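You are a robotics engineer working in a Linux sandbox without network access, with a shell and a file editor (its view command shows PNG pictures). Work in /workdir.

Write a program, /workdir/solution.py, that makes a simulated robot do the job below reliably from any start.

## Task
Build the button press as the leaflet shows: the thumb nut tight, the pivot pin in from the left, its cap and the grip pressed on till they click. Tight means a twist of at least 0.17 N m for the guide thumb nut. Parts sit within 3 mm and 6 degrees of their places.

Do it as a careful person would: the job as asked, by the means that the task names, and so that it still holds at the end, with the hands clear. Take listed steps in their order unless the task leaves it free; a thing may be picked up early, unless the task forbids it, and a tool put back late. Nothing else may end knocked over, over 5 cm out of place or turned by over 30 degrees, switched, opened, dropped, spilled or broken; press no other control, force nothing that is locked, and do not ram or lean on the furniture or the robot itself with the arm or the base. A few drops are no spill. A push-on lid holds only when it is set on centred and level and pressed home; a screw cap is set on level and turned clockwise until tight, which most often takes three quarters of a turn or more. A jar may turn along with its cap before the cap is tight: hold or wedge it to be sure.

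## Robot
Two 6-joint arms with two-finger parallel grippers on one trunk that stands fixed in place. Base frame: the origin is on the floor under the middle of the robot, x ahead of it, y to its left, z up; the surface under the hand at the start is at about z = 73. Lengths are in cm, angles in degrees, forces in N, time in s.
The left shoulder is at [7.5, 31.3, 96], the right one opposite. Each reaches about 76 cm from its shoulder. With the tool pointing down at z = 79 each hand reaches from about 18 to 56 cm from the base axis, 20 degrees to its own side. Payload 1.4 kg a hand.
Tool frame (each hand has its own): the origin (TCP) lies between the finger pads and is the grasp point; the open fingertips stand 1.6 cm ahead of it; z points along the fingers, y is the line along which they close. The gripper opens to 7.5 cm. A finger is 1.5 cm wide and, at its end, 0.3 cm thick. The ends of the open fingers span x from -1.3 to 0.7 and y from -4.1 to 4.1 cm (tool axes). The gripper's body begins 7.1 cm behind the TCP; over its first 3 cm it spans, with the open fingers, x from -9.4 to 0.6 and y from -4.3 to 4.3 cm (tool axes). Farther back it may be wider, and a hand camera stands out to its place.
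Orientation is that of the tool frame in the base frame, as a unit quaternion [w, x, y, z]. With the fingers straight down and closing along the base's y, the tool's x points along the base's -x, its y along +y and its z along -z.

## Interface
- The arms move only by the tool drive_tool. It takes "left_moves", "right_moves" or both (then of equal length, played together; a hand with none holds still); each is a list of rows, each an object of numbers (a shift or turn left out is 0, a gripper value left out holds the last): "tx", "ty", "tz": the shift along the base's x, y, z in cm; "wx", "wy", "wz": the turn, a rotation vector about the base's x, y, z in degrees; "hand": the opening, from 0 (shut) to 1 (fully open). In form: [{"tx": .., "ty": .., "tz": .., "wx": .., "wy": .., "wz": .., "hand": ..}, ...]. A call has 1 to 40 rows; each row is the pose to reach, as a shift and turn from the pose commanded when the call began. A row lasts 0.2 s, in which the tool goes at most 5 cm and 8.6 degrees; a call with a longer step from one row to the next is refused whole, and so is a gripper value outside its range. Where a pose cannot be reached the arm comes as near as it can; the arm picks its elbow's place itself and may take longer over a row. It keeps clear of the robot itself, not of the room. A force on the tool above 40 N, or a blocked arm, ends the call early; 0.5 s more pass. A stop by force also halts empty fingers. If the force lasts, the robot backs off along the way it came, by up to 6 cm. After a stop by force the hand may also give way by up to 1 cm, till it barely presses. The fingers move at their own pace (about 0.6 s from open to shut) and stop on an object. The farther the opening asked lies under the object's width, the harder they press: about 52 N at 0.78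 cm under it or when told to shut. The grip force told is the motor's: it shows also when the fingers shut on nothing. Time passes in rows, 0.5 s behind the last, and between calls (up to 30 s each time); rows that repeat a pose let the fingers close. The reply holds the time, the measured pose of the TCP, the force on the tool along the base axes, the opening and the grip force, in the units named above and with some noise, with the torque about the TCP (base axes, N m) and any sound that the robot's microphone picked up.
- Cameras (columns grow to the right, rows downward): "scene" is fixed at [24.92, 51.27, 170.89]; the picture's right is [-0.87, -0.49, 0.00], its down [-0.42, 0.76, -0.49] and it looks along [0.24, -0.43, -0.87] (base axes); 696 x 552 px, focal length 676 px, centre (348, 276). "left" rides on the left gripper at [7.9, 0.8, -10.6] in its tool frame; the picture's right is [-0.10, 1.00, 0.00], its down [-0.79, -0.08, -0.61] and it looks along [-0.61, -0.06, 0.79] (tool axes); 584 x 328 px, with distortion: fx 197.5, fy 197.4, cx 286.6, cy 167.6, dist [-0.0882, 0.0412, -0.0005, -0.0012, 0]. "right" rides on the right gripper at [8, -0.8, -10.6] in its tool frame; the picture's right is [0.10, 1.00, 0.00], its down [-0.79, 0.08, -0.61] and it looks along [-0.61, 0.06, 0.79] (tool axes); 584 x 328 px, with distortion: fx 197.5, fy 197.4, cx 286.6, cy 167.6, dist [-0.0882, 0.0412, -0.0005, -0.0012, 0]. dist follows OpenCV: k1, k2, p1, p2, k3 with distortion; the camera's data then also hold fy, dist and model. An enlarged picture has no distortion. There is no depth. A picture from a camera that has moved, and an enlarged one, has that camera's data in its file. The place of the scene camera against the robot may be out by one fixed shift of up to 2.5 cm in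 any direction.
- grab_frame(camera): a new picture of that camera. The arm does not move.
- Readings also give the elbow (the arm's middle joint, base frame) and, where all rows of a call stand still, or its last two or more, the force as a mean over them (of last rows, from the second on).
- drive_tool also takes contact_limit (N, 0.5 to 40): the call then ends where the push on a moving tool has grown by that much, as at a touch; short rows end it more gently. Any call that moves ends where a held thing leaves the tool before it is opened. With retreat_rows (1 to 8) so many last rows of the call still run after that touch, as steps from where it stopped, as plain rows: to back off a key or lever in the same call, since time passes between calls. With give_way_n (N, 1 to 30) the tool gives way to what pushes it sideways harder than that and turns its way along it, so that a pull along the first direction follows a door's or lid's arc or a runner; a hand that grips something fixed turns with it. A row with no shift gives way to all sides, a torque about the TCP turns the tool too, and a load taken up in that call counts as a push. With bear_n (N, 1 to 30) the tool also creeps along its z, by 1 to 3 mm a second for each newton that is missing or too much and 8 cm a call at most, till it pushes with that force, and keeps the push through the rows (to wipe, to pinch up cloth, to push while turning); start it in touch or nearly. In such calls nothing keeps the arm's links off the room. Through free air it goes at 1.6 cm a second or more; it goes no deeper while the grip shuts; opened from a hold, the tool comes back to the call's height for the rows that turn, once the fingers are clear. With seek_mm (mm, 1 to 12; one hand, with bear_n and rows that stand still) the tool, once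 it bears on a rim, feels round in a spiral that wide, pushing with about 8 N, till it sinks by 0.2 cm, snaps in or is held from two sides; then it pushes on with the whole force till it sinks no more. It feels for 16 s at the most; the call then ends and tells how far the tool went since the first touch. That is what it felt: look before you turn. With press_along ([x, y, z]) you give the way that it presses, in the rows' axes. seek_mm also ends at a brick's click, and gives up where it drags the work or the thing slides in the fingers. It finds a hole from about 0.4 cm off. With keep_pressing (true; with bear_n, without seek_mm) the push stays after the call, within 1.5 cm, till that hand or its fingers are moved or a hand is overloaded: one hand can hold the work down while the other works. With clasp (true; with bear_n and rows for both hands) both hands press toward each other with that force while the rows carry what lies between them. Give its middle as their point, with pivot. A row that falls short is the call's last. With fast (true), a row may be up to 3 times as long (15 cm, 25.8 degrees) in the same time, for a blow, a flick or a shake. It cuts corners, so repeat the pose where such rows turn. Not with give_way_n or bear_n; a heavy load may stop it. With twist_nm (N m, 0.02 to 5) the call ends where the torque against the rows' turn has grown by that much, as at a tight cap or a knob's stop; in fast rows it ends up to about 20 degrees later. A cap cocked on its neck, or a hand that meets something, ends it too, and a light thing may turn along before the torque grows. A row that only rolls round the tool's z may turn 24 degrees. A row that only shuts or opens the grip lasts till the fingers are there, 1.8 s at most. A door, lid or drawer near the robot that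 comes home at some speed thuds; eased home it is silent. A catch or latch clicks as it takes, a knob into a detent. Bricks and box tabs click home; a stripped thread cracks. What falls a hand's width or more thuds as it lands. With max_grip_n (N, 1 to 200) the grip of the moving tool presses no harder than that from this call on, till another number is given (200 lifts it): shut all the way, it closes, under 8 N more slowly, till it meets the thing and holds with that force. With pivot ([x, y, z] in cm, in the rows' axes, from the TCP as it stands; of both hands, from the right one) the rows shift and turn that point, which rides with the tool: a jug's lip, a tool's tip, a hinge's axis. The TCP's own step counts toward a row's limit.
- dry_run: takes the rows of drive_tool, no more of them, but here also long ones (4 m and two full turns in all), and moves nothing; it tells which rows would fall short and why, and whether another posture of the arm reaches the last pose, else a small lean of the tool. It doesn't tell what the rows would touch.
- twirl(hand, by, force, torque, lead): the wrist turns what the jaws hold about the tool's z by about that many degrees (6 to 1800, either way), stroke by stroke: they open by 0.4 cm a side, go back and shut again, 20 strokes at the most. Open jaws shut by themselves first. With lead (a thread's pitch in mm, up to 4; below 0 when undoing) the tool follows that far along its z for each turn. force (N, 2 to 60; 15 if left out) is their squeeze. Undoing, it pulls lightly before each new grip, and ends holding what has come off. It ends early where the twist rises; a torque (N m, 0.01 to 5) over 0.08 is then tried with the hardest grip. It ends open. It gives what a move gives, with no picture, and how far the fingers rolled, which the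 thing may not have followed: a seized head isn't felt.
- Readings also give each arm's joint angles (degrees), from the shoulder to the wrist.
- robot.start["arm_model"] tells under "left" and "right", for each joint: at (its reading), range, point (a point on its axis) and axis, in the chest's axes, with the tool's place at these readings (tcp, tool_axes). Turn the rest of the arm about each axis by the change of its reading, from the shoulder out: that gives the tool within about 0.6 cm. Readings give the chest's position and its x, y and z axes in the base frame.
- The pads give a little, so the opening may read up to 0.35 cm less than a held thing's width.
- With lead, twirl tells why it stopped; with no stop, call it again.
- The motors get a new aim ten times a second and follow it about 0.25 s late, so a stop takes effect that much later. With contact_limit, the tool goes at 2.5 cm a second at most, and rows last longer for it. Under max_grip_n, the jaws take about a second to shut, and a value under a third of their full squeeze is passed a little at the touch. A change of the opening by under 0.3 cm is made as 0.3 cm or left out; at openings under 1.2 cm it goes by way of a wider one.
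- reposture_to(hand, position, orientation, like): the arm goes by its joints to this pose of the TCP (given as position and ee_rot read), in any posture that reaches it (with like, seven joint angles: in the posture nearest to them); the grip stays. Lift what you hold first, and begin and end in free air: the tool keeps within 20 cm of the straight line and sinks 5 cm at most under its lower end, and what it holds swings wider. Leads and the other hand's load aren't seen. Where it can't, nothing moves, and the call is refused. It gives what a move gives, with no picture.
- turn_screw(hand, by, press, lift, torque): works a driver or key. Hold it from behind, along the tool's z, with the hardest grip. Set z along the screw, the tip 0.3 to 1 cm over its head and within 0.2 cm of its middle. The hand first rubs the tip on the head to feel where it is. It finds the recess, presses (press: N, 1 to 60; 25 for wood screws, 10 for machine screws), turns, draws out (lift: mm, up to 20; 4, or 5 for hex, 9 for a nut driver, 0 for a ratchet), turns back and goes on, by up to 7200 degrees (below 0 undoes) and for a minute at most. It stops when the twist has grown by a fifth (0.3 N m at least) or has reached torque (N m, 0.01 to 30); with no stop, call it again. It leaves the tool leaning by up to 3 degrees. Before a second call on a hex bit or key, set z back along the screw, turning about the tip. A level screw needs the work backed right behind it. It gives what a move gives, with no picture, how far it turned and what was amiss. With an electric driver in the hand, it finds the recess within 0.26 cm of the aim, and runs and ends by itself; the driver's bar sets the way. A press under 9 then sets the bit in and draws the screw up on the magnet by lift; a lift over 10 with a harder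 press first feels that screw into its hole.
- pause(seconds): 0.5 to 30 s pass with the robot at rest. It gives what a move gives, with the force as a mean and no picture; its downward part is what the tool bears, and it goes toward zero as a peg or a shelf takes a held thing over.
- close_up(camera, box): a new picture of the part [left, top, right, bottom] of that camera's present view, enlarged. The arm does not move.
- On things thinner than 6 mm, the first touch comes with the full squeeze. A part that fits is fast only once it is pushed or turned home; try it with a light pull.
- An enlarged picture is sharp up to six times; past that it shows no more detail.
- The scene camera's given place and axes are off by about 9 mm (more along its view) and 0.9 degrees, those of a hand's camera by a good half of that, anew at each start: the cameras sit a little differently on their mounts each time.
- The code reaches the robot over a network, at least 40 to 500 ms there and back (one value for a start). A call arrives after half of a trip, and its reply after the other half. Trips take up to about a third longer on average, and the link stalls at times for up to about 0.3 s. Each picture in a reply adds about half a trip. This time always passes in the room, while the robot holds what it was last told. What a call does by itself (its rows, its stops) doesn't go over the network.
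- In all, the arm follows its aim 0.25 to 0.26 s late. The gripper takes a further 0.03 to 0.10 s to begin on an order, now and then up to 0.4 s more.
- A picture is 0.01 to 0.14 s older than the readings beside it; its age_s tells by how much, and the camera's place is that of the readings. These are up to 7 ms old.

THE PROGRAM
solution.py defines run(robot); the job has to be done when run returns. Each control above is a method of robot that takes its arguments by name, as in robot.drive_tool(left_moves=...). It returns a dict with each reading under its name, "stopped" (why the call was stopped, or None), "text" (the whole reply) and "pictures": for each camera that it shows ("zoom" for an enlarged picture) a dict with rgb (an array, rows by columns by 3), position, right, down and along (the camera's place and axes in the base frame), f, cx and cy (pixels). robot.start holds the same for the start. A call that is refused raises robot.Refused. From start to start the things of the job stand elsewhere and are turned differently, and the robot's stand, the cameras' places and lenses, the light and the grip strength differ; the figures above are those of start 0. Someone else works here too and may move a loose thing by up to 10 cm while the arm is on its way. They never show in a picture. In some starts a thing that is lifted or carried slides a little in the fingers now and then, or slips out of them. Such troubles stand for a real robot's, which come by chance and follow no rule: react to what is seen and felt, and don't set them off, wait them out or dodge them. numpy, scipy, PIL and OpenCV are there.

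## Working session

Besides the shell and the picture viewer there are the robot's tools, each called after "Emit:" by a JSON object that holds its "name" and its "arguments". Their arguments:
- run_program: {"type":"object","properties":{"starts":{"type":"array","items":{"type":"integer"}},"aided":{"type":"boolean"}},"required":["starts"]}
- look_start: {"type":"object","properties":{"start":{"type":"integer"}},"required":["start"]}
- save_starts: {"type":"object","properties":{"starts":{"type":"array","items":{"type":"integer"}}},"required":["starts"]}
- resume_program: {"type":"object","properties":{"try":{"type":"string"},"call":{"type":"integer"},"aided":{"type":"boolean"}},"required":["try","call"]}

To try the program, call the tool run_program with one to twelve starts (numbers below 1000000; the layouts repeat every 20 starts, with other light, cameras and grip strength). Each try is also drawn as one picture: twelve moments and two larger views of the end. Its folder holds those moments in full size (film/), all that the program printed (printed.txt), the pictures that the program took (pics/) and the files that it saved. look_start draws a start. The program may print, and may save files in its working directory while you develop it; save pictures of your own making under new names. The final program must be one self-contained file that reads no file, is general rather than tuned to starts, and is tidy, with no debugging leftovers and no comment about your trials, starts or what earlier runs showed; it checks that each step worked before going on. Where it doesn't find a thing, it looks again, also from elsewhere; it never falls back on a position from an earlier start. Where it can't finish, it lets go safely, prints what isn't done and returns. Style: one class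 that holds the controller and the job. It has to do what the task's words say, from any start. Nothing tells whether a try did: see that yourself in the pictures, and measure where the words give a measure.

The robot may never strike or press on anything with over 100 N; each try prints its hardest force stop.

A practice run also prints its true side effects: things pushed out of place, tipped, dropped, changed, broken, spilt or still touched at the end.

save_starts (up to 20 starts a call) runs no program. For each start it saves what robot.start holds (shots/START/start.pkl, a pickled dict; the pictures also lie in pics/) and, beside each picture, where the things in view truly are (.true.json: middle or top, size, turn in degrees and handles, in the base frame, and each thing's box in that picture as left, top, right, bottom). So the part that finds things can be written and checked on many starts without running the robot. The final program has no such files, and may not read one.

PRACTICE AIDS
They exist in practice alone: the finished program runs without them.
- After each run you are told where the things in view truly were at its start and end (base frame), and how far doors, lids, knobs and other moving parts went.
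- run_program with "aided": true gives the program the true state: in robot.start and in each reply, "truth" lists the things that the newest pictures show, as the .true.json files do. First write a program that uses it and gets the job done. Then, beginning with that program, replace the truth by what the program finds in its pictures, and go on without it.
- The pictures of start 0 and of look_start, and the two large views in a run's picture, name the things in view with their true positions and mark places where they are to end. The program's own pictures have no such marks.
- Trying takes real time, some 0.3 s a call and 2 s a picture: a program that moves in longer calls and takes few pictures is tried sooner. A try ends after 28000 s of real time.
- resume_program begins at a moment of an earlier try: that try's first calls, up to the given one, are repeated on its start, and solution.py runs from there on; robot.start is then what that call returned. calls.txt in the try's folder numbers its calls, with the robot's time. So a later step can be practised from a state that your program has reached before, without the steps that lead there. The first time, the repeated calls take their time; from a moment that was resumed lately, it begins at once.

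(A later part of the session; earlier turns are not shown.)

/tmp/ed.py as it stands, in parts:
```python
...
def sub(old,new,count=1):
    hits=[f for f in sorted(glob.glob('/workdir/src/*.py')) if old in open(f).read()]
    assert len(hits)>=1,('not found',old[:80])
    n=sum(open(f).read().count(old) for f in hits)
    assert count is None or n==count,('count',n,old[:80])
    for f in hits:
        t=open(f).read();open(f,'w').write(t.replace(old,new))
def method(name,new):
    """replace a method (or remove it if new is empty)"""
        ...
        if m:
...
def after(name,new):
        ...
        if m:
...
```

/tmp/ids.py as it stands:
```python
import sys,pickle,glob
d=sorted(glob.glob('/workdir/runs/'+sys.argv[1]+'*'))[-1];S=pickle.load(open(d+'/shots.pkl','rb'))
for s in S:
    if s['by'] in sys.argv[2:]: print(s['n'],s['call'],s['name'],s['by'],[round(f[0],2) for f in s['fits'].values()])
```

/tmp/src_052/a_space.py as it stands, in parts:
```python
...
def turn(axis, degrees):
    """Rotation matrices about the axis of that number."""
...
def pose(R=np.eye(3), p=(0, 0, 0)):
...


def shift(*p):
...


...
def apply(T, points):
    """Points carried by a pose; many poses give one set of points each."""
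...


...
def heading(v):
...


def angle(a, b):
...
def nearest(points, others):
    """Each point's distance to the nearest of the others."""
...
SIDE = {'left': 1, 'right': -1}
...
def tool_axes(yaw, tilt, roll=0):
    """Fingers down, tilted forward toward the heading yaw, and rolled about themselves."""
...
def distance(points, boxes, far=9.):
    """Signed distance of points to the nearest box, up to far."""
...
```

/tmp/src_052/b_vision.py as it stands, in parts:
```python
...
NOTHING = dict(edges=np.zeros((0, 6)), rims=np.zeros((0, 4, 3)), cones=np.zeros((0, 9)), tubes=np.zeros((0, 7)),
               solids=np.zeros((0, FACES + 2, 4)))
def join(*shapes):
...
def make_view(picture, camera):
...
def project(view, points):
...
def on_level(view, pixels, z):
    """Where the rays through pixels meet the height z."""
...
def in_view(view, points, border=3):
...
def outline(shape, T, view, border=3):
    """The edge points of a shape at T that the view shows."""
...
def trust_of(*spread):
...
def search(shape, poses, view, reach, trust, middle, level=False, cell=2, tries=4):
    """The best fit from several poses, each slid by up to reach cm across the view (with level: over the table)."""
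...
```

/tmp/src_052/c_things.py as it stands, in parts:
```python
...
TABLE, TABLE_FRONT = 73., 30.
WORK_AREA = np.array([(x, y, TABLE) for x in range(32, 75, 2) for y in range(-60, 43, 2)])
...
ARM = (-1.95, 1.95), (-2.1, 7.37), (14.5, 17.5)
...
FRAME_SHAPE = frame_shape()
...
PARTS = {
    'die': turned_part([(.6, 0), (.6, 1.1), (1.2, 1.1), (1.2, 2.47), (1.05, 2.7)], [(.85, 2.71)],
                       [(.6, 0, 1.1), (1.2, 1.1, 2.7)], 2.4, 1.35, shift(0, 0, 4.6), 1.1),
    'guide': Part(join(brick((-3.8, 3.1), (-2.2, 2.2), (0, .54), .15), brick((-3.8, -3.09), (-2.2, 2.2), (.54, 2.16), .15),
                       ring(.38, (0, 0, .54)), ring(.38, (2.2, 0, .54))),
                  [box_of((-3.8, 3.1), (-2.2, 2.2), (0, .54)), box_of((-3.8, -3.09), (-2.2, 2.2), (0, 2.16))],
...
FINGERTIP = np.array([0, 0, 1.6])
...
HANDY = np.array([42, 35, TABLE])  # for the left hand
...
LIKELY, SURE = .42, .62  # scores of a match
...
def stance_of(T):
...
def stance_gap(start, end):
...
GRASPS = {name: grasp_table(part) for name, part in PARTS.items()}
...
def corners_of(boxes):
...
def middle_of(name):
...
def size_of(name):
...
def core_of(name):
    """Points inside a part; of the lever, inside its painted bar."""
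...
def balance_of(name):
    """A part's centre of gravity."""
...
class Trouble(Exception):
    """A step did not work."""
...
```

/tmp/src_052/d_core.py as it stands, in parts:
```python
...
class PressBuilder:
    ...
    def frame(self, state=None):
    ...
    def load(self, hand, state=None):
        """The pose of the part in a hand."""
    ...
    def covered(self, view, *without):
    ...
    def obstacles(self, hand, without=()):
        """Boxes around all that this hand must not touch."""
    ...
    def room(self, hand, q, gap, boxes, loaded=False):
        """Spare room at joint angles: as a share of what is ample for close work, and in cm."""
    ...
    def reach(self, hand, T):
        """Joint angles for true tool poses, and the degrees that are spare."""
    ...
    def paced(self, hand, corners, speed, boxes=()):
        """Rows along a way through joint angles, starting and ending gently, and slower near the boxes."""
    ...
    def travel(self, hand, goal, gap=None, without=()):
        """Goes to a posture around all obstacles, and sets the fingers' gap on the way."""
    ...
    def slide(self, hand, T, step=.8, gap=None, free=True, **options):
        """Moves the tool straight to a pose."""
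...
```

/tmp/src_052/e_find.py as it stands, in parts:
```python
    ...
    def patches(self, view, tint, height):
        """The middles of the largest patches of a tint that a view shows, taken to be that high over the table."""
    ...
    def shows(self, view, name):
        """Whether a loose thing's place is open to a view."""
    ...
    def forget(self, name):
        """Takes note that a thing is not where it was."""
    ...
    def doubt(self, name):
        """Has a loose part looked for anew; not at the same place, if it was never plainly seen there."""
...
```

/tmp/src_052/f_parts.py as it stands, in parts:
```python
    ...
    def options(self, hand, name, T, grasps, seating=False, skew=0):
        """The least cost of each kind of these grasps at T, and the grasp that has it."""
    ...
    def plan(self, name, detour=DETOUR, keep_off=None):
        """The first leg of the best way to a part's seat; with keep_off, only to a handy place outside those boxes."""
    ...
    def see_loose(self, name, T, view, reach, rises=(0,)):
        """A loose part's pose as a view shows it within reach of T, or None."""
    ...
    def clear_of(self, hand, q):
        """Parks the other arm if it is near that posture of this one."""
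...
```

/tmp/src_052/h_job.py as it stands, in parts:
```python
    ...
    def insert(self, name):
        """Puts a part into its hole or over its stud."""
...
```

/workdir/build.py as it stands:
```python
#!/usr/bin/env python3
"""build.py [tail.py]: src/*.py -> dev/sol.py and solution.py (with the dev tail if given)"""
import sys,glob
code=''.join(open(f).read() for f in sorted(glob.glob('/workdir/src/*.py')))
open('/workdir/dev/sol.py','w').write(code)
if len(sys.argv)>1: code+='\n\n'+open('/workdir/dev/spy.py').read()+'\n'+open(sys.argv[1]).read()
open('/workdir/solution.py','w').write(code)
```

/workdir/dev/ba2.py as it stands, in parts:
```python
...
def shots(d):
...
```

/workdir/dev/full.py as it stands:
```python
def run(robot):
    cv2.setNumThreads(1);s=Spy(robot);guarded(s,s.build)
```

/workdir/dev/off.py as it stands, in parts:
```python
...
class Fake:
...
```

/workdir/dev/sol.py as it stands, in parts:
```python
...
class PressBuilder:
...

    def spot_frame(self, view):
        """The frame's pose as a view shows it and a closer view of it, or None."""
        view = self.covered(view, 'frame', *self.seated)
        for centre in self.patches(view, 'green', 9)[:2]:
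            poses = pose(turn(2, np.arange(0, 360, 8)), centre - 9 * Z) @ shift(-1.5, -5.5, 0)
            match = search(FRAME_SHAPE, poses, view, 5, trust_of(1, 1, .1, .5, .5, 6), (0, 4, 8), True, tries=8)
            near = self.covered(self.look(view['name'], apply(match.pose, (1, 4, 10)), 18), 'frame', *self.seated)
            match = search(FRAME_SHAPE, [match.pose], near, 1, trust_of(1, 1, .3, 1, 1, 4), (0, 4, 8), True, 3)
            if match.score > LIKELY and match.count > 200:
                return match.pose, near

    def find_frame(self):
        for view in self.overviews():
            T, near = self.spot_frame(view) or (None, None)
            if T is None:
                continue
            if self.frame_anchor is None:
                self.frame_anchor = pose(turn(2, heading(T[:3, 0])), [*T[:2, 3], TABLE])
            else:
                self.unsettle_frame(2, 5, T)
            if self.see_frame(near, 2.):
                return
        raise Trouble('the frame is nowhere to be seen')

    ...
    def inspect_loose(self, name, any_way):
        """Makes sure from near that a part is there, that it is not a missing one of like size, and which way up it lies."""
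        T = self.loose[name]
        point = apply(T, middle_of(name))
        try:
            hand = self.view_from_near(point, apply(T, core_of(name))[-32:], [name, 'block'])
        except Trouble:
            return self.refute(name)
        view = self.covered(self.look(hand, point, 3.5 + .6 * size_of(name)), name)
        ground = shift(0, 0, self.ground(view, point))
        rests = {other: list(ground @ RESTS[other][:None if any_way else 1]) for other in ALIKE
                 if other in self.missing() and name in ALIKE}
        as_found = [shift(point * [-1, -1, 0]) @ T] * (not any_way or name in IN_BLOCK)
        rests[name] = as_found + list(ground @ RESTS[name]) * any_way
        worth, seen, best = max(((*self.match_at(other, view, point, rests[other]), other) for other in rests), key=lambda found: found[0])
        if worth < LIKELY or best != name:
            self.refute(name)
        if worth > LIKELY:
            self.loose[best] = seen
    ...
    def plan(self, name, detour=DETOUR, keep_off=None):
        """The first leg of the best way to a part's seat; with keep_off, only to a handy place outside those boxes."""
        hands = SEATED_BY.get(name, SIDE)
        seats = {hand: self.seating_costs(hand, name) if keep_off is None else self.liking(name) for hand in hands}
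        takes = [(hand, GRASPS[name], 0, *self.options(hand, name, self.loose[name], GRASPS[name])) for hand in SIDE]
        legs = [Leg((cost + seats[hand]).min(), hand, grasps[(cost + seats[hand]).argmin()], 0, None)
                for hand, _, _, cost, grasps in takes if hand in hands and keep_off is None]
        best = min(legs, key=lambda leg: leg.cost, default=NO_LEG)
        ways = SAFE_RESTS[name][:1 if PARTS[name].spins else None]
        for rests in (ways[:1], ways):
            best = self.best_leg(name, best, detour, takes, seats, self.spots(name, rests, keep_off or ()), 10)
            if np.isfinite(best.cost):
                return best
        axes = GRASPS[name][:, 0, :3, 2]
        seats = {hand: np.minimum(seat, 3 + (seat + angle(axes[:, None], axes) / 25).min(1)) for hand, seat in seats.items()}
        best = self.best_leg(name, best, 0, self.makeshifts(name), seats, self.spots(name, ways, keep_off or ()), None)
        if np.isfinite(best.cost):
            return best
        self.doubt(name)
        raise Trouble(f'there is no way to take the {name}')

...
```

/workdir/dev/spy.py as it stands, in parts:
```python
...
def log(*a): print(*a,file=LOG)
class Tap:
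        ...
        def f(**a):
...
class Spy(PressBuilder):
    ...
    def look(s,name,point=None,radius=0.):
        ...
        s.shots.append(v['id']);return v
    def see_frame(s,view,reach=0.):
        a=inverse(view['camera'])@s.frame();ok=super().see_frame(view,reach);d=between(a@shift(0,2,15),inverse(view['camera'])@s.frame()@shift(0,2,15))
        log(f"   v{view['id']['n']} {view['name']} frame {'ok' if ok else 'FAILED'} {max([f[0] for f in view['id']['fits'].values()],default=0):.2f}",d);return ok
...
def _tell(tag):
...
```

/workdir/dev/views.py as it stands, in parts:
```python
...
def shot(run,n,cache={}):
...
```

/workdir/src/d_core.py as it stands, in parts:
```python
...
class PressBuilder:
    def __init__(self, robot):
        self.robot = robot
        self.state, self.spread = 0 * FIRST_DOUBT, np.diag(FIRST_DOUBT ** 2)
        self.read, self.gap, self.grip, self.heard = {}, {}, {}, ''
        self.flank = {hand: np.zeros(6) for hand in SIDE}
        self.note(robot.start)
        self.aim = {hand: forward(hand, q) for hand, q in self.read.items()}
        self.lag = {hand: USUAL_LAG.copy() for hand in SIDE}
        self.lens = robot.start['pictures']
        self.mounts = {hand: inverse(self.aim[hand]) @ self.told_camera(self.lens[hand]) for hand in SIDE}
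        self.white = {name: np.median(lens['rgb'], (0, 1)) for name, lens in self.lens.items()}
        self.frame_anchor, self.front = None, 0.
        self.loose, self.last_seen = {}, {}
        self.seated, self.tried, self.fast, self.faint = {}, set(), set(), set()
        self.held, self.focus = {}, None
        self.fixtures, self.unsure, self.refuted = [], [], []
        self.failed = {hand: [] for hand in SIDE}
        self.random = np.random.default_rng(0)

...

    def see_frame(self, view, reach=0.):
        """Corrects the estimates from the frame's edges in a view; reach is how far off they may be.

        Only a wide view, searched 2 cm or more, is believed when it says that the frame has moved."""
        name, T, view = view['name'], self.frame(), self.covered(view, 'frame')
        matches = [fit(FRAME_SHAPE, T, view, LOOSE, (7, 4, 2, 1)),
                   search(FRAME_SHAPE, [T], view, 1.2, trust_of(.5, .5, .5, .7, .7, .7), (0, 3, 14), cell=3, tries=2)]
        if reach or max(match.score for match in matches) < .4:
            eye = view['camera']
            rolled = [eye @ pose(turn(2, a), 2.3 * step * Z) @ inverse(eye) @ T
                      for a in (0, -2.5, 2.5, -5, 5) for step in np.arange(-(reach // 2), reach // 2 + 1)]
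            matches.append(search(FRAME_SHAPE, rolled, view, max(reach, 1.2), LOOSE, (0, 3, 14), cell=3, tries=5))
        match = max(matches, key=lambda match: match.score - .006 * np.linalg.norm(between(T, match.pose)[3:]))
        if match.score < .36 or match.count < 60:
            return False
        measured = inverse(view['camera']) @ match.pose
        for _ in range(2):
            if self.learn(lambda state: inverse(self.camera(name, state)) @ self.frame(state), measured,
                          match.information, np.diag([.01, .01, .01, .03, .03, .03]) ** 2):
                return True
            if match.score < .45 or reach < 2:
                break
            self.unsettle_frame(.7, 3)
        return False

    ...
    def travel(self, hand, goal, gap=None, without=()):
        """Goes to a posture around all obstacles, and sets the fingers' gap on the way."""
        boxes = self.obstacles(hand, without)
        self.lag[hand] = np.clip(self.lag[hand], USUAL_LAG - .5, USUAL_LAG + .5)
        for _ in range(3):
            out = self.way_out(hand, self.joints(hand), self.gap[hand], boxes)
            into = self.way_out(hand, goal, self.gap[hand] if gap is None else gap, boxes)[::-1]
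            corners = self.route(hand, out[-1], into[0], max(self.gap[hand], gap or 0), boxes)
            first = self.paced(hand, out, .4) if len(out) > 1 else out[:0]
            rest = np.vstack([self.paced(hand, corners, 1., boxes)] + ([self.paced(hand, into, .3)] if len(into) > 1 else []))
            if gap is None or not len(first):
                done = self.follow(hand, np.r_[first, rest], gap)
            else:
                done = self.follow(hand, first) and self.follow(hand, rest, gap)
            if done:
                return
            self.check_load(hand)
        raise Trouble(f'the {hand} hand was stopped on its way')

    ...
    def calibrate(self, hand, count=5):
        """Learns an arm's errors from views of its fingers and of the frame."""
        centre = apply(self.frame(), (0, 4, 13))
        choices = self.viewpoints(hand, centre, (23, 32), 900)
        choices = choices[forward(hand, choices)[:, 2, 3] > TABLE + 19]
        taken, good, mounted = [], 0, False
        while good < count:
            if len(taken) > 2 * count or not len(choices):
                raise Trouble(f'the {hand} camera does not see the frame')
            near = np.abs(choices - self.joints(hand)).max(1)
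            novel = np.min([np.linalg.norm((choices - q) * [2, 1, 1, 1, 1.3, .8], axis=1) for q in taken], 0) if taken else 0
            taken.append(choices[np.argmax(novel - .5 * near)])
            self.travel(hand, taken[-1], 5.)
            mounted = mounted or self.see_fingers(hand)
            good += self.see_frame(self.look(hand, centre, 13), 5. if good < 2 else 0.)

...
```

View /tmp/a.png

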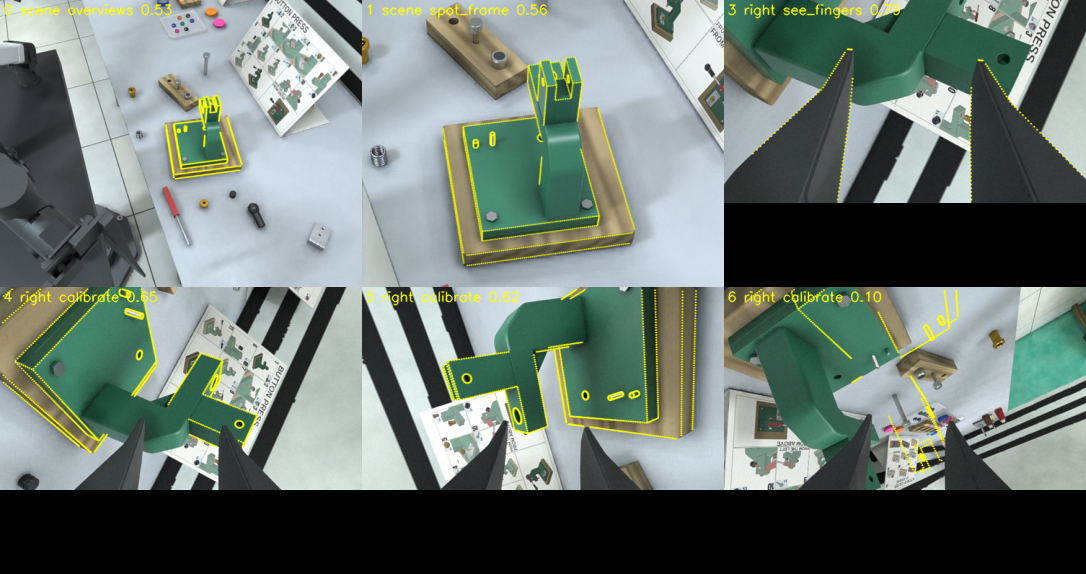

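```bash
cd /workdir; cat > /tmp/e2.py <<'EOF'
import sys; sys.path.insert(0,'/workdir/dev')
from ed import *
method('spot_frame','''
    def spot_frame(self, view):
        """The frame's pose as a view shows it and a closer view of it, or None. Its size there tells how far off it is."""
        view, trust = self.covered(view, 'frame', *self.seated), trust_of(3, 3, 3, .7, .7, 6)
        for centre in self.patches(view, 'green', 9)[:2]:
            centres = on_level(view, project(view, centre), centre[2] + np.array([[-6], [-3], [0], [3], [6]]))
            poses = pose(turn(2, np.arange(0, 360, 8)), centres[:, None] - 9 * Z) @ shift(-1.5, -5.5, 0)
            match = search(FRAME_SHAPE, poses.reshape(-1, 4, 4), view, 6, trust, (0, 4, 8), tries=12)
            near = self.covered(self.look(view['name'], apply(match.pose, (1, 4, 10)), 18), 'frame', *self.seated)
            ray = match.pose[:3, 3] - near['camera'][:3, 3]
            match = search(FRAME_SHAPE, shift(np.outer([0, -.02, .02], ray)) @ match.pose, near, 1, trust, (0, 4, 8), cell=3)
            whole = len(outline(FRAME_SHAPE, match.pose, dict(near, cover=NOTHING), -999))
            if match.score > LIKELY and match.count > .6 * whole:
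                return match.pose, near
''')
sub('''            if self.see_frame(near, 2.):
                return''','''            if self.see_frame(near, 2., T):
                return''')
sub('''    def see_frame(self, view, reach=0.):
        """Corrects the estimates from the frame's edges in a view; reach is how far off they may be.
''','''    def see_frame(self, view, reach=0., guess=None):
        """Corrects the estimates from the frame's edges in a view; reach is how far off they, or a guess, may be.
''')
sub('''name, T, view = view['name'], self.frame(), self.covered(view, 'frame')''','''name, T, view = view['name'], self.frame() if guess is None else guess, self.covered(view, 'frame')''')
sub('''if len(taken) > 2 * count or not len(choices):''','''if len(taken) > good + 3 or not len(choices):''')
t=open('/workdir/dev/spy.py').read()
t=t.replace("def see_frame(s,view,reach=0.):","def see_frame(s,view,*r):").replace("super().see_frame(view,reach)","super().see_frame(view,*r)")
open('/workdir/dev/spy.py','w').write(t)
EOF
python /tmp/e2.py; python build.py dev/full.py; cat > /tmp/sf.py <<'EOF'
import sys,os,re;sys.path.insert(0,'/workdir/dev')
from views import *
runs={}
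for d in sorted(glob.glob('/workdir/runs/0*_start*')):
    if os.path.exists(d+'/cp/ready.pkl') and os.path.exists(d+'/shots.pkl') and os.path.exists(d+'/v/001.png'): runs[int(d.split('start')[1])]=d
for n,d in list(runs.items())[int(sys.argv[1])::2]:
    run=os.path.basename(d);S=pickle.load(open(d+'/shots.pkl','rb'))
    if S[0]['by']!='overviews' or S[1]['by']!='spot_frame' or 'press frame' not in S[0]['truth']: continue
    def V(i):
        rgb=cv2.imread(f'{d}/v/{i:03d}.png')[...,::-1].copy();x=S[i]
        return dict(make_view(dict(rgb=rgb,f=x['f'],cx=x['centre'][0]+.5,cy=x['centre'][1]+.5),x['camera']),name='scene')
    lens=pickle.load(open(f'{d}/cp/ready.pkl','rb'))['lens'];f=Fake(0);f.start['pictures']=lens;s=Spy(f)
    s.read=dict(S[0]['read']);v=V(0);table=WORK_AREA[in_view(v,WORK_AREA)];w=np.median(v['rgb'][tuple(project(v,table).astype(int).T[::-1])],0)
    s.look=lambda name,p=None,r=0: dict(V(0 if p is None else 1),white=w)
    t0=time.time();r=s.spot_frame(s.look('scene'));t=S[0]['truth']['press frame']
    el=np.degrees(np.arcsin(-v['camera'][2,2]))
    if r is None: print(n,'el',round(el),'NONE');continue
    T,near=r;s.frame_anchor=pose(turn(2,heading(T[:3,0])),[*T[:2,3],TABLE]);ok=PressBuilder.see_frame(s,near,2.,T)
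    print(n,'el',round(el),ok,'z',round(T[2,3]-73,1),stance_gap(np.r_[t['centre'][:2],t['yaw']],stance_of(s.frame())).round(1),round(time.time()-t0,1),end=' | ')
EOF
export OMP_NUM_THREADS=1 OPENBLAS_NUM_THREADS=1; (python /tmp/sf.py 0 > /tmp/sf0.txt 2>&1 &  python /tmp/sf.py 1 > /tmp/sf1.txt 2>&1; wait); cat /tmp/sf0.txt /tmp/sf1.txt
```

```text
0 el 60 True z 0.9 [ 0.   0.1 -0.7] 7.0 | 5 el 67 True z 0.2 [0.4 1.2 0.6] 7.3 | 40 el 47 True z 1.7 [-1.6  0.4  0.2] 7.0 | 48 el 21 True z 0.1 [ 1.8 -1.4  0.6] 6.6 | 55 el 58 True z 1.5 [ 0.9 -0.1 -0.2] 8.7 | 64 el 50 True z 0.2 [ 1.7 -0.3 -0.5] 7.4 | 69 el 60 True z 1.3 [1.1 0.3 1.2] 6.6 | 73 el 21 True z 0.5 [0.4 0.8 0.5] 6.6 | 77 el 73 True z 0.5 [-0.1 -0.6  0.4] 7.3 | 81 el 54 True z -1.7 [-1.4  0.2 -0.2] 7.1 | 84 el 47 True z 2.7 [ 1.7 -1.8  1. ] 7.8 | 87 el 52 True z 1.6 [ 2.6 -0.1  0.7] 8.5 | 89 el 44 True z 1.3 [-0.3  1.2  0.9] 6.4 | 94 el 57 True z 1.0 [-0.2  1.1  0.2] 6.8 | 100 el 48 True z -1.4 [ 1.4  0.8 -0.8] 6.9 | 103 el 56 True z 1.3 [-0.1  0.3 -0.5] 7.3 | 110 el 39 True z 2.2 [ 1.5 -0.3  0.8] 6.7 | 112 el 41 True z 1.3 [ 0.8  0.9 -0.8] 7.4 | 116 el 47 True z 0.9 [0.2 1.5 0. ] 7.3 | 121 el 44 True z 1.4 [ 1.5 -0.9  0.4] 7.3 | 126 el 76 True z 1.6 [-0.2  1.3  0.7] 7.4 | 133 el 39 True z 0.7 [ 2.7 -0.6  0.9] 7.2 | 138 el 44 True z 2.3 [-0.3  0.   0.1] 8.0 | 142 el 42 True z 1.4 [ 0.6 -0.2  0.6] 7.8 | 145 el 17 True z 3.3 [ 0.8 -0.7 -0.1] 6.7 | 149 el 68 True z 0.3 [-0.8 -2.  -0.5] 7.9 | 154 el 59 True z 2.1 [ 0.9 -0.3  0.2] 7.4 | 159 el 57 True z 1.8 [ 0.8 -0.6 -0.3] 8.1 | 12 el 48 True z 0.2 [ 0.7 -0.6  1.2] 6.8 | 3 el 70 True z 1.2 [-1.5  0.8 -0.4] 7.2 | 43 el 67 True z 0.8 [-0.5 -1.6 -0.8] 7.6 | 52 el 45 True z 1.3 [-0.5 -1.3 -0.3] 8.6 | 61 el 50 True z 2.2 [-0.9 -0.8  0.2] 7.2 | 66 el 52 True z 0.5 [-0.6  0.5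 -0.5] 7.7 | 71 el 35 True z 1.7 [-0.7 -0.1  0.2] 6.6 | 74 el 33 True z 1.5 [ 0.6  0.1 -0.5] 6.9 | 79 el 50 True z 1.6 [ 0.8 -0.3 -0.7] 7.5 | 82 el 48 True z 0.8 [ 0.9 -0.9  0.1] 7.9 | 86 el 69 True z 1.7 [-0.9 -1.2 -0.6] 8.5 | 88 el 73 True z 0.6 [0.  1.1 0. ] 7.7 | 93 el 47 True z 2.6 [3.2 1.5 0.6] 6.3 | 99 el 76 True z 1.1 [ 0.3 -0.5 -0.7] 5.9 | 102 el 52 True z -1.0 [0.7 0.7 0.6] 7.1 | 105 el 48 True z 0.3 [ 0.5 -0.9  0.3] 7.2 | 111 el 40 True z 0.5 [-0.8 -2.5 -0.1] 7.6 | 115 el 52 True z 0.6 [ 0.6 -1.  -0.3] 7.8 | 117 el 40 True z 0.7 [-0.9 -0.9 -0.5] 7.1 | 124 el 54 True z 1.6 [0.8 1.2 0.7] 7.5 | 128 el 43 True z 3.2 [0.7 1.1 0.4] 7.6 | 134 el 43 NONE
139 el 66 True z 2.9 [ 0.8  0.7 -1.2] 7.8 | 143 el 70 True z 0.1 [ 0.8 -0.3 -0.2] 7.5 | 147 el 49 True z 0.6 [0.2 0.3 0.1] 7.8 | 151 el 40 True z 1.6 [2.7 1.5 0.9] 7.3 | 157 el 54 True z 2.2 [ 1.  -0.4  0.3] 7.7 | 
```

```bash
cd /workdir/dev; python show.py 048_start134 2 0.62 0 1; cp /tmp/a.png /tmp/b.png; head -3 ../runs/048_start134/log.txt; cd ..; grep -n "" runs/052_start151/log.txt | sed -n '/STEP ram/,$p' | grep -v "loose 0\.[0-9]* \[" | cut -c1-200 | head -60
```

```text
   v1 scene frame ok 0.68 [ 3.11  1.6   0.02  0.01  0.01 -0.74]
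[#4 t=11 real=14 cpu=4] find_frame [] None
   v4 right frame ok 0.64 [-0.88  1.82  0.04  0.01  0.01 -0.57]
345:[#647 t=1197 real=1828 cpu=203] STEP ram
346:[#647 t=1197 real=1828 cpu=203] plan ram left 50 w 2.6 skew 0 cost 0.4 None
349:   v326 left held True 0.75 [ 0.06 -0.35  0.02] [-1.83 -0.07  0.06]
350:[#655 t=1213 real=1837 cpu=203] take left ram True gap 2.5 [-2. 41. 94. -4.  2.  0.]
351:   ! #656 drive_tool stopped in row 9 (left hand): the held thing left the tool; the commanded pose is now the measured one ['stopped in row 9 (left hand): the held thing left the tool; the comman
352:[#656 t=1216 real=1839 cpu=204] forget ['ram'] None
353:[#656 t=1216 real=1839 cpu=204] CHECKPOINT fail_travel_656 call 656
354:[#656 t=1216 real=1839 cpu=204] TROUBLE ram the ram slipped out of the left hand
355:[#656 t=1216 real=1839 cpu=204] recover [Lost('the ram slipped out of the left hand')] None
356:   v327 scene frame ok 0.76 [-0.  0.  0.  0.  0. -0.]
361:[#667 t=1231 real=1859 cpu=209] inspect_loose ['ram'] None
362:[#667 t=1231 real=1859 cpu=209] survey 9 pics; sought ['ram'] errors {} frame [ 49.82 -11.1  -80.24] ([49.5, -10.9], -80.0, 0)
363:[#667 t=1231 real=1859 cpu=209] STEP ram
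364:   v336 left frame ok 0.65 [ 0.01 -0.    0.01 -0.01  0.01 -0.01]
365:   v337 left focus spring True 0.57 [ 0.02 -0.01  0.   -0.    0.02 -0.  ]
366:[#670 t=1238 real=1865 cpu=210] see_seated ['spring'] True
367:[#670 t=1238 real=1866 cpu=210] refute ['ram'] None
368:[#670 t=1238 real=1866 cpu=210] CHECKPOINT fail_plan_670 call 670
369:[#670 t=1238 real=1866 cpu=210] TROUBLE ram there is no way to take the ram
370:[#670 t=1238 real=1866 cpu=210] recover [Trouble('there is no way to take the ram')] None
371:   v338 scene frame ok 0.76 [-0.  0.  0.  0.  0. -0.]
376:[#873 t=1488 real=2276 cpu=373] recover [Trouble('the ram is nowhere to be seen')] None
377:   v532 scene frame ok 0.76 [ 0.  0.  0.  0.  0. -0.]
382:[#885 t=1509 real=2296 cpu=380] refute ['ram'] None
383:[#885 t=1509 real=2296 cpu=380] inspect_loose ['ram'] None
384:[#1031 t=1704 real=2576 cpu=506] recover [Trouble('the ram is nowhere to be seen')] None
385:   v679 scene frame ok 0.76 [ 0.  0.  0.  0.  0. -0.]
390:[#1043 t=1726 real=2595 cpu=511] refute ['ram'] None
391:[#1043 t=1726 real=2595 cpu=511] inspect_loose ['ram'] None
392:[#1206 t=1932 real=2847 cpu=642] recover [Trouble('the ram is nowhere to be seen')] None
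393:   v843 scene frame ok 0.76 [ 0.  0.  0.  0. -0. -0.]
398:[#1218 t=1953 real=2864 cpu=647] refute ['ram'] None
399:[#1218 t=1953 real=2864 cpu=647] inspect_loose ['ram'] None
400:[#1387 t=2166 real=3120 cpu=779] END
```

View /tmp/b.png

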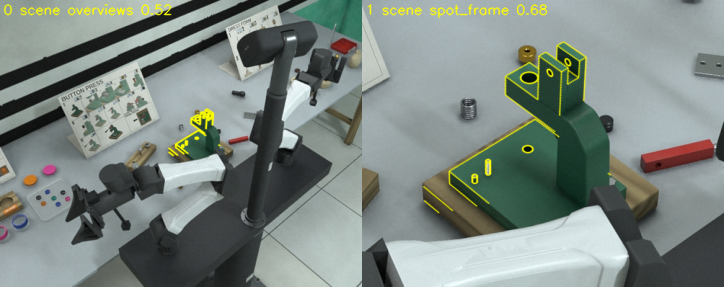

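```bash
cd /workdir; python /tmp/ids.py 052_start151 inspect_loose | tail -5; cd dev; python show.py 052_start151 2 0.9 328 331 335 536; cat > /tmp/p1.py <<'EOF'
import sys;sys.path.insert(0,'/workdir/dev')
from off import *
s=load('052_start151','fail_plan_670')
print(s.refuted,[ (b.pose[:3,3]-b.half,b.pose[:3,3]+b.half) for b in s.fixtures]);print({k:T[:3,3] for k,T in s.loose.items()})
EOF
python /tmp/p1.py
```

```text
299 599 right inspect_loose [0.62]
335 667 left inspect_loose [0.53]
540 885 left inspect_loose [0.57]
687 1043 left inspect_loose [0.29]
851 1218 left inspect_loose [0.54]
[('ram', array([62.15, 25.93, 73.55]))] [(array([ 70. , -85.5,  73. ]), array([130. , -77.5, 100. ])), (array([ 71. , -79.5,  73. ]), array([130. , -71.5, 100. ])), (array([ 71. , -73.5,  73. ]), array([130. , -65.5, 100. ])), (array([ 71. , -67.5,  73. ]), array([130. , -59.5, 100. ])), (array([ 70. , -61.5,  73. ]), array([130. , -53.5, 100. ])), (array([ 70. , -55.5,  73. ]), array([130. , -47.5, 100. ])), (array([ 92. , -25.5,  73. ]), array([130. , -17.5, 100. ])), (array([ 84. , -19.5,  73. ]), array([130. , -11.5, 100. ])), (array([ 84. , -13.5,  73. ]), array([130. ,  -5.5, 100. ])), (array([79. , -7.5, 73. ]), array([130. ,   0.5, 100. ])), (array([74. , -1.5, 73. ]), array([130. ,   6.5, 100. ])), (array([67. ,  4.5, 73. ]), array([130. ,  12.5, 100. ])), (array([68. , 10.5, 73. ]), array([130. ,  18.5, 100. ])), (array([73. , 16.5, 73. ]), array([130. ,  24.5, 100. ])), (array([73. , 22.5, 73. ]), array([130. ,  30.5, 100. ])), (array([73. , 28.5, 73. ]), array([130. ,  36.5, 100. ])), (array([75. , 34.5, 73. ]), array([130. ,  42.5, 100. ])), (array([76. , 40.5, 73. ]), array([130. ,  48.5, 100. ]))]
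{'block': array([57.34, 24.16, 72.97]), 'pin': array([57.33, 24.21, 73.77]), 'grip': array([ 55.65, -42.17,  74.13]), 'lever': array([ 33.5 , -16.57,  72.97]), 'cap': array([ 36.01, -42.72,  72.98])}
```

View /tmp/a.png

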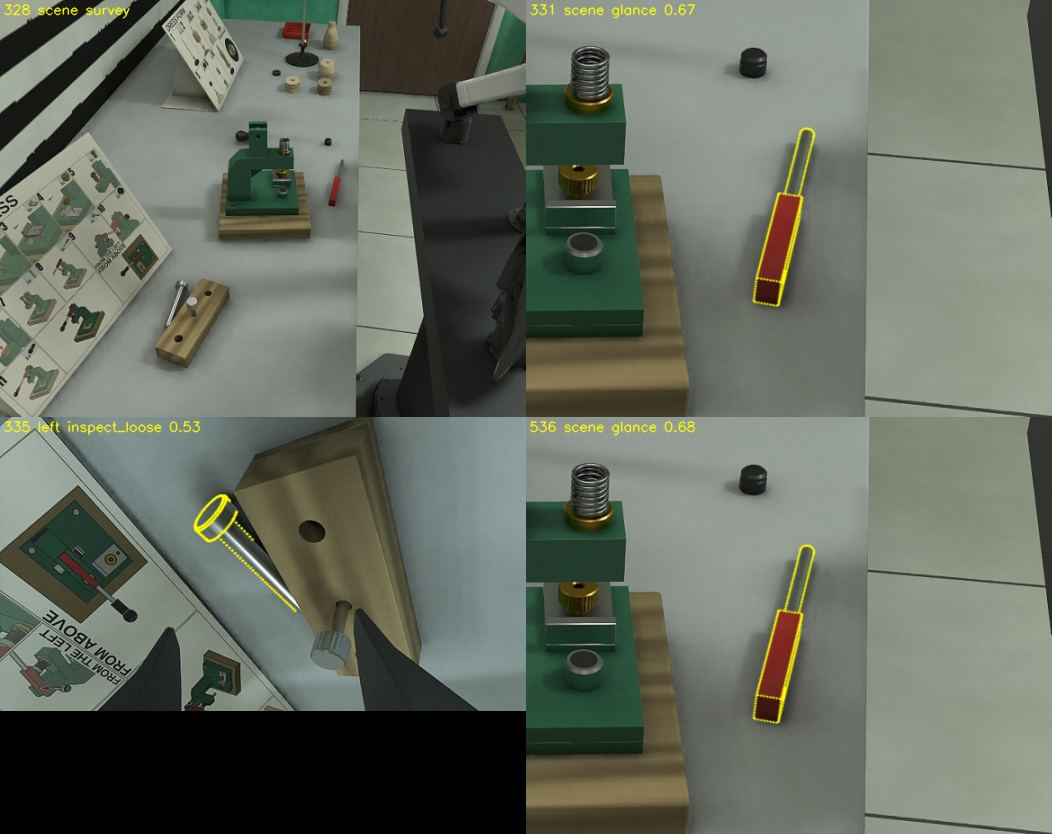

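```bash
cd /workdir; cat > /tmp/slips.py <<'EOF'
import sys,os,re;sys.path.insert(0,'/workdir/dev')
from off import *
seen=set()
for d in sorted(glob.glob('/workdir/runs/0[3-9]*_start*')):
    if not os.path.exists(d+'/log.txt'): continue
    L=open(d+'/log.txt').read().splitlines();last=None
    for i,l in enumerate(L):
        m=re.match(r'\[#(\d+) t=(\d+).*?\] take (\w+) (\w+) True',l)
        if m: last=m
        m=re.match(r'\[#(\d+) t=(\d+).*?\] recover \[Lost\(.the (\w+) slipped',l)
        if m and last:
            name=m[3];rest='\n'.join(L[i:]);ok=bool(re.search(r'take \w+ '+name+' True',rest));f=f'{d}/cp/fail_travel_{m[1]}.pkl';p=''
            if os.path.exists(f):
                p=pickle.load(open(f,'rb'))['last_seen'];p=(p[name]-[0,0,73]).round().astype(int) if isinstance(p,dict) and name in p else ''
            print(os.path.basename(d).replace('start',''),name,'dt',int(m[2])-int(last[2]),p,'retaken' if ok else 'LOST')
EOF
python /tmp/slips.py | column -c 170
```

```text
bash: column: command not found
Exception ignored on flushing sys.stdout:
BrokenPipeError: [Errno 32] Broken pipe
```

```bash
cd /workdir; python /tmp/slips.py | paste - - | cut -c1-170
```

```text
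040_5 lever dt 3 [ 41 -28   9] LOST	042_40 lever dt 2 [ 48 -32  15] LOST
045_73 guide dt 5 [39 43 13] retaken	045_73 guide dt 4 [57 42 15] LOST
045_74 nut dt 4 [ 52 -31   9] LOST	046_89 lever dt 3 [ 41 -43   6] retaken
046_89 die dt 2 [ 53 -33  17] retaken	047_103 guide dt 2 [ 40 -55   4] retaken
047_103 guide dt 3 [ 45 -44  12] retaken	047_103 nut dt 2 [ 36 -40   5] retaken
047_110 grip dt 4 [ 47 -38   9] retaken	047_110 guide dt 3 [ 41 -12  13] retaken
047_116 lever dt 2 [ 41 -55   4] retaken	047_116 lever dt 3 [ 47 -47  12] retaken
047_87 guide dt 3 [ 49 -48   5] retaken	047_87 guide dt 5 [ 45 -40  18] LOST
047_89 spring dt 4 [54 30  9] retaken	048_110 guide dt 2 [ 42 -14   3] retaken
048_110 bush dt 544  retaken	052_143 nut dt 3 [ 42 -31   8] retaken
052_143 pin dt 90  retaken	052_145 bush dt 3 [45 -7  7] retaken
052_145 grip dt 3 [ 41 -36   8] LOST	052_151 spring dt 3 [ 49 -40   8] retaken
052_151 ram dt 3 [62 20 15] LOST	052_154 spring dt 5 [ 55 -35   4] retaken
052_154 nut dt 2 [ 63 -31   1] retaken	
```

```bash
cd /workdir; cat > /tmp/e3.py <<'EOF'
import sys; sys.path.insert(0,'/workdir/dev')
from ed import *
sub('''            whole = len(outline(FRAME_SHAPE, match.pose, dict(near, cover=NOTHING), -999))
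            if match.score > LIKELY and match.count > .6 * whole:
''','''            shown, whole = ((edges[:, 2] > ARM[2][0]).sum() for edges in (
                outline(FRAME_SHAPE, match.pose, near), outline(FRAME_SHAPE, match.pose, dict(near, cover=NOTHING), -999)))
            if match.score > LIKELY and shown > .5 * whole:  # the base alone does not tell which way it faces
''')
sub('''        self.doubt(name)
        raise Trouble(f'there is no way to take the {name}')''','''        self.shove(name)
        raise Trouble(f'there was no way to take the {name}')''')
sub('''            self.doubt(name)
            raise Trouble(f'there is no way to turn the {name} over')''','''            self.shove(name)
            raise Trouble(f'there was no way to turn the {name} over')''')
sub('''        takes = [(hand, GRASPS[name], 0, *self.options(hand, name, self.loose[name], GRASPS[name])) for hand in SIDE]
''','''        if not np.isfinite(list(seats.values())).any():
            raise Trouble(f'no hand gets to the place of the {name}')
        takes = [(hand, GRASPS[name], 0, *self.options(hand, name, self.loose[name], GRASPS[name])) for hand in SIDE]
''')
after('tumble','''
    def shoving(self, hand, name, way):
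        """The worth of pushing a loose part that way, and the tool poses for it: above the start, then along the way."""
        T, boxes, steps = self.loose[name], self.obstacles(hand, [name, 'arm']), np.arange(13.)[:, None] * way
        corners, middle = apply(T, corners_of(PARTS[name].boxes)), apply(T, balance_of(name))
        free = np.minimum(distance(corners + steps[:, None], boxes[1:]).min(1), (corners[:, 0].min() + steps[:, 0]) - TABLE_FRONT)
        worth = np.minimum(free, 6) - nearest(middle + steps, [HANDY * [1, SIDE[hand], 1]]) / 15
        worth[:3] = worth[np.minimum.accumulate(free) < min(free[0], .5) - .25] = -np.inf
        start = middle - way * (((middle - corners) @ way).max() + 1.2)
        start[2] = corners[:, 2].max() - 1.5 if np.ptp(corners[:, 2]) > 5 else middle[2] - .2
        turns = tool_axes(*np.meshgrid(np.arange(0, 360, 30), [0, 20, 40])).reshape(-1, 3, 3)
        tips = start + np.r_[[3 * Z], np.outer([0, .5, 1], steps[worth.argmax()] + .5 * way)]
        tools = pose(turns, tips[:, None]) @ shift(-FINGERTIP)
        q, spare = self.reach(hand, tools)
        share = np.minimum(self.room(hand, q, 0, boxes)[0], spare / 4).min(0)
        return worth.max() + 2 * min(share.max(), 1) if share.max() > 0 else -np.inf, hand, tools[:, share.argmax()]

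    def shove(self, name):
        """Pushes a part that can't be taken where it lies toward free room, with the fingers shut."""
        plans = (self.shoving(hand, name, way) for hand in SIDE for way in turn(2, np.arange(0, 360, 15))[..., 0])
        worth, hand, tools = max(plans, key=lambda plan: plan[0])
        T, q, seen = self.loose[name], self.reach(hand, tools[0])[0], None
        if np.isfinite(worth):
            self.clear_of(hand, q)
            self.travel(hand, q, 0)
            view = self.look(hand, apply(T, middle_of(name)), 2.5 + size_of(name) / 2)
            seen = self.see_loose(name, T, view, 1.5) if self.shows(view, name) else T
        if seen is None:
            return self.doubt(name)
        for tool in shift(apply(seen, balance_of(name)) - apply(T, balance_of(name))) @ tools:
            if not self.slide(hand, tool, .5, free=False, contact_limit=15):
                break
        self.slide(hand, shift(0, 0, 3) @ self.tool(hand), .8)
        self.forget(name)
''')
sub('''apply(T, core_of(name))[-32:], [name, 'block'])''','''apply(T, core_of(name))[-32:], [name])''')
sub('''            rest = np.vstack([self.paced(hand, corners, 1., boxes)] + ([self.paced(hand, into, .3)] if len(into) > 1 else []))
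''','''            rest = self.paced(hand, corners, .45 if hand in self.held else 1., boxes)
            rest = np.r_[rest, self.paced(hand, into, .3)] if len(into) > 1 else rest
''')
t=open('/workdir/dev/spy.py').read()
if "'shove'" not in t: open('/workdir/dev/spy.py','a').write("\n_wrap('shove',_tell('shove'))\n")
EOF
python /tmp/e3.py; python build.py dev/full.py; cat res.sh; cat > /tmp/p1.py <<'EOF'
import sys;sys.path.insert(0,'/workdir/dev')
from views import *
s=load('052_start151','fail_plan_670')
v,x=shot('052_start151',335);k=[f for f in x['fits'].values()];T=x['camera']@max(k,key=lambda f:f[0])[2]
s.loose['ram']=T;print(T.round(2))
t0=time.time()
P=[(s.shoving(h,'ram',w),heading(w)) for h in SIDE for w in turn(2,np.arange(0,360,15))[...,0]]
for (w,h,tools),a in P:
    if np.isfinite(w): print(h,round(a),round(w,1),apply(tools,FINGERTIP)[[1,3]].round(1).tolist(),round(angle(tools[0,:3,2],-Z)))
print(time.time()-t0)
EOF
python /tmp/p1.py
```

```text
#!/bin/bash
# res.sh RUN TAG : build a resume solution
cd /workdir; s=${1##*start}; (cat dev/res.py; echo "RESUME={$s:'/workdir/runs/$1/cp/$2.pkl'}"; [ -n "$3" ] && cat $3) > /tmp/tail.py; python build.py /tmp/tail.py; grep "CHECKPOINT $2 " runs/$1/log.txt
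[[ 1.    0.   -0.02 62.15]
 [-0.02  0.06 -1.   25.93]
 [ 0.    1.    0.06 73.48]
 [ 0.    0.    0.    1.  ]]
0.8995027542114258
```

```bash
cd /workdir; grep -n "def hand_balls" -A22 src/a_space.py; cat >> /tmp/p1.py <<'EOF'
name='ram';hand='left'
print(s.loose['block'].round(2))
for a in (-105,-90,-75,-60,0,60,75,90):
    way=turn(2,a)[:,0]
    T, boxes, steps = s.loose[name], s.obstacles(hand, [name, 'arm']), np.arange(13.)[:, None] * way
    corners, middle = apply(T, corners_of(PARTS[name].boxes)), apply(T, balance_of(name))
    free = distance(corners + steps[:, None], boxes[1:]).min(1)
    start = middle - way * (((middle - corners) @ way).max() + 1.2);start[2]=middle[2]-.2
    turns = tool_axes(*np.meshgrid(np.arange(0, 360, 30), [0, 20, 40])).reshape(-1, 3, 3)
    tips = start + np.r_[[3 * Z], np.outer([0, .25,.5, 1], 8 * way)]
    tools = pose(turns, tips[:, None]) @ shift(-FINGERTIP);q, spare = s.reach(hand, tools)
    sh=np.minimum(s.room(hand, q, 0, boxes)[0], spare / 4)
    print(a,free.round(1),start.round(1),sh.max(1).round(1),sh[:,sh.min(0).argmax()].round(1))
EOF
python /tmp/p1.py | tail -12
```

```text
189:def hand_balls(hand, gap):
190-    """Balls that cover a hand: middle in tool axes, radius, and the spare room that counts as ample."""
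191-    rows = [(x, side * (gap / 2 + y), z, .05 + .06 * (1.6 - z), .1 + .15 * (1.6 - z))
192-            for z, low, thick in FINGER for x in np.linspace(low, FINGER_EDGE, 2 + int(-low / 1.6))
193-            for y in (0, thick) for side in (-1, 1)]
194-    rows += [(x, y, z, .5, 1.2) for x in np.linspace(-9.4, .6, 5) for y in np.linspace(-4.3, 4.3, 5) for z in (-7.1, -10.1)]
195-    rows += [(-4.4, 0, z, 4, 1.5) for z in (-12, -15, -18)]
196-    rows += [(x, .09 * x * SIDE[hand], -12.4, 1, 1) for x in np.linspace(0, 7, 6)]
197-    return np.array(rows + [(8.7, .8 * SIDE[hand], -11.7, 2.1, 1)])
198-
199-
200-def arm_balls(hand, q):
201-    """Middles of the balls that cover the arm's links, from the shoulder out; each has the radius LINK_RADIUS."""
202-    _, shoulder, elbow, cuff, wrist = chain(hand, q)
203-    crook = elbow - FOREARM_OFFSET * (turn(2, q[..., 0]) @ turn(1, q[..., 1:3].sum(-1)))[..., 0]
204-    outward = (turn(2, q[..., 0]) @ turn(1, q[..., 1:4].sum(-1) - 180))[..., 0]
205-    return np.stack([shoulder + (elbow - shoulder) * f for f in np.linspace(0, 1, 6)]
206-                    + [crook + (cuff - crook) * f for f in np.linspace(0, 1, 6)] + [wrist, wrist + 4.5 * outward], -2)
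207-
208-
209-LINK_RADIUS = 4.8
210-
211-# ---------------------------------------------------------------- obstacles
[[ 0.24 -0.97  0.   57.34]
 [ 0.97  0.24  0.   24.16]
 [ 0.    0.    1.   72.97]
 [ 0.    0.    0.    1.  ]]
-105 [0.6 0.5 0.5 0.5 0.5 0.5 0.5 0.4 0.4 0.4 0.4 0.4 0.8] [63.9 26.9 73.7] [ 1.8 -0.  -0.  -0.1 -0. ] [ 1.8 -0.  -0.  -0.2 -0.5]
-90 [0.6 0.8 1.  1.3 1.5 1.8 2.  2.2 2.5 2.7 3.  3.2 3.5] [62.  27.2 73.7] [ 2.  -1.6 -0.6 -0.  -0. ] [ 1.4 -1.9 -0.7 -0.3 -0.6]
-75 [0.6 1.  1.5 2.  2.5 2.4 2.2 1.9 1.6 1.4 1.1 0.9 0.6] [60.2 26.9 73.7] [ 1.6 -5.6 -3.5 -1.2 -0. ] [-0.1 -5.6 -4.6 -2.5 -0.2]
-60 [ 0.6  1.2  1.9  2.4  1.7  1.2  0.7  0.2 -0.3 -0.8 -1.3 -1.8 -2.1] [58.7 25.8 73.7] [ 0.2 -6.5 -4.6 -1.6  0.1] [-1.  -7.4 -7.4 -3.3 -5.4]
0 [ 0.6  1.5  2.5  1.7  0.7 -0.3 -1.3 -2.3 -2.4 -2.4 -2.4 -2.4 -2.4] [59.5 20.1 73.7] [ 1.1 -3.6 -0.   0.4 -0.2] [ 0.2 -4.6 -1.4 -0.6 -1.3]
60 [0.6 0.8 1.1 1.4 1.7 1.9 2.2 2.7 3.4 4.2 4.7 4.2 3.7] [59.3 15.3 73.7] [ 2.3 -0.1 -0.3 -0.1 -0. ] [ 0.8 -1.4 -0.3 -0.1 -0.9]
75 [0.6 0.6 0.6 0.6 0.6 0.6 0.7 1.4 2.1 2.1 2.1 2.2 2.2] [60.6 14.7 73.7] [ 2.8  1.1 -0.  -0.1 -0.1] [ 2.   1.1 -0.1 -0.1 -0.1]
90 [ 0.6  0.3  0.1 -0.2 -0.4 -0.7  0.   0.3  0.  -0.2 -0.4 -0.7 -0.9] [62.  14.6 73.7] [ 2.3  0.8  0.  -0.  -0. ] [ 0.8 -0.   0.  -0.1 -1.1]
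```

```bash
cd /workdir; cat > /tmp/e4.py <<'EOF'
import sys; sys.path.insert(0,'/workdir/dev')
from ed import *
method('shoving','''
    def shoving(self, hand, name, way):
        """The worth of pushing a loose part that way, the hand, and its poses: over the start, at it and at the end."""
        T, boxes, steps = self.loose[name], self.obstacles(hand, [name, 'arm']), np.arange(0, 13, 1.5)[:, None] * way
        corners, middle = apply(T, corners_of(PARTS[name].boxes)), apply(T, balance_of(name))
        free = np.minimum(distance(corners + steps[:, None], boxes[1:]).min(1), corners[:, 0].min() + steps[:, 0] - TABLE_FRONT)
        start = middle - way * (((middle - corners) @ way).max() + 1)
        start[2] = corners[:, 2].max() - 1.5 if np.ptp(corners[:, 2]) > 5 else middle[2] - .1
        turns = tool_axes(*np.meshgrid(np.arange(0, 360, 30), [0, 20, 40], [-20, 0, 20])).reshape(-1, 3, 3)
        tools = pose(turns, start + np.r_[[3 * Z], steps][:, None]) @ shift(-FINGERTIP)
        q, spare = self.reach(hand, tools)
        share = np.minimum(self.room(hand, q, 0, boxes)[0], (spare - 3) / 4)
        share[1:][free < min(free[0], .5) - .25] = -1
        share = np.minimum.accumulate(np.minimum(share, 1))[1:]
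        gain = np.minimum(free, 6) - nearest(middle + steps, [HANDY * [1, SIDE[hand], 1]]) / 15
        worth = np.where(share > -.2, gain[:, None] + 2 * share, -np.inf)[2:]
        length, best = np.unravel_index(worth.argmax(), worth.shape)
        return worth.max(), hand, tools[[0, 1, 3 + length], best]
''')
EOF
python /tmp/e4.py; python build.py dev/full.py; sed -i '/^name=.ram.;hand/,$d' /tmp/p1.py; sed -i 's/\[\[1,3\]\]/[[1,2]]/' /tmp/p1.py;python /tmp/p1.py | tail -12
```

```text
[[ 1.    0.   -0.02 62.15]
 [-0.02  0.06 -1.   25.93]
 [ 0.    1.    0.06 73.48]
 [ 0.    0.    0.    1.  ]]
left 75 0.3 [[60.7, 14.9, 73.8], [62.6, 22.1, 73.8]] 40
left -105 -1.0 [[63.8, 26.7, 73.8], [63.1, 23.8, 73.8]] 40
5.800331115722656
```

```bash
cd /workdir; python - <<'EOF'
import sys; sys.path.insert(0,'/workdir/dev')
from ed import *
sub("(spare - 3) / 4)","(spare - 5) / 4)")
sub("np.where(share > -.2, gain[:, None] + 2 * share, -np.inf)","np.where(share > -.7, gain[:, None] + 1.5 * share, -np.inf)")
sub("for way in turn(2, np.arange(0, 360, 15))[..., 0])","for way in turn(2, np.arange(0, 360, 10))[..., 0])")
EOF
python build.py dev/full.py; sed -i 's/0,360,15/0,360,10/' /tmp/p1.py; python /tmp/p1.py | tail -12; ./res.sh 052_start151 fail_plan_670; cat dev/res.py
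```

```text
[[ 1.    0.   -0.02 62.15]
 [-0.02  0.06 -1.   25.93]
 [ 0.    1.    0.06 73.48]
 [ 0.    0.    0.    1.  ]]
left 60 1.7 [[59.4, 15.5, 73.8], [63.9, 23.3, 73.8]] 40
left 70 0.7 [[60.2, 15.0, 73.8], [64.3, 26.3, 73.8]] 40
left 80 -0.8 [[61.1, 14.8, 73.8], [61.6, 17.7, 73.8]] 40
left -100 -2.0 [[63.3, 26.9, 73.8], [62.7, 23.9, 73.8]] 40
7.19999623298645
[#670 t=1238 real=1866 cpu=210] CHECKPOINT fail_plan_670 call 670
def run(robot):
    import re,glob
    cv2.setNumThreads(1)
    start=re.search(r'start(\d+)',os.getcwd()).group(1)
    s=resumed(robot,RESUME[int(start)]);guarded(s,s.build)
```

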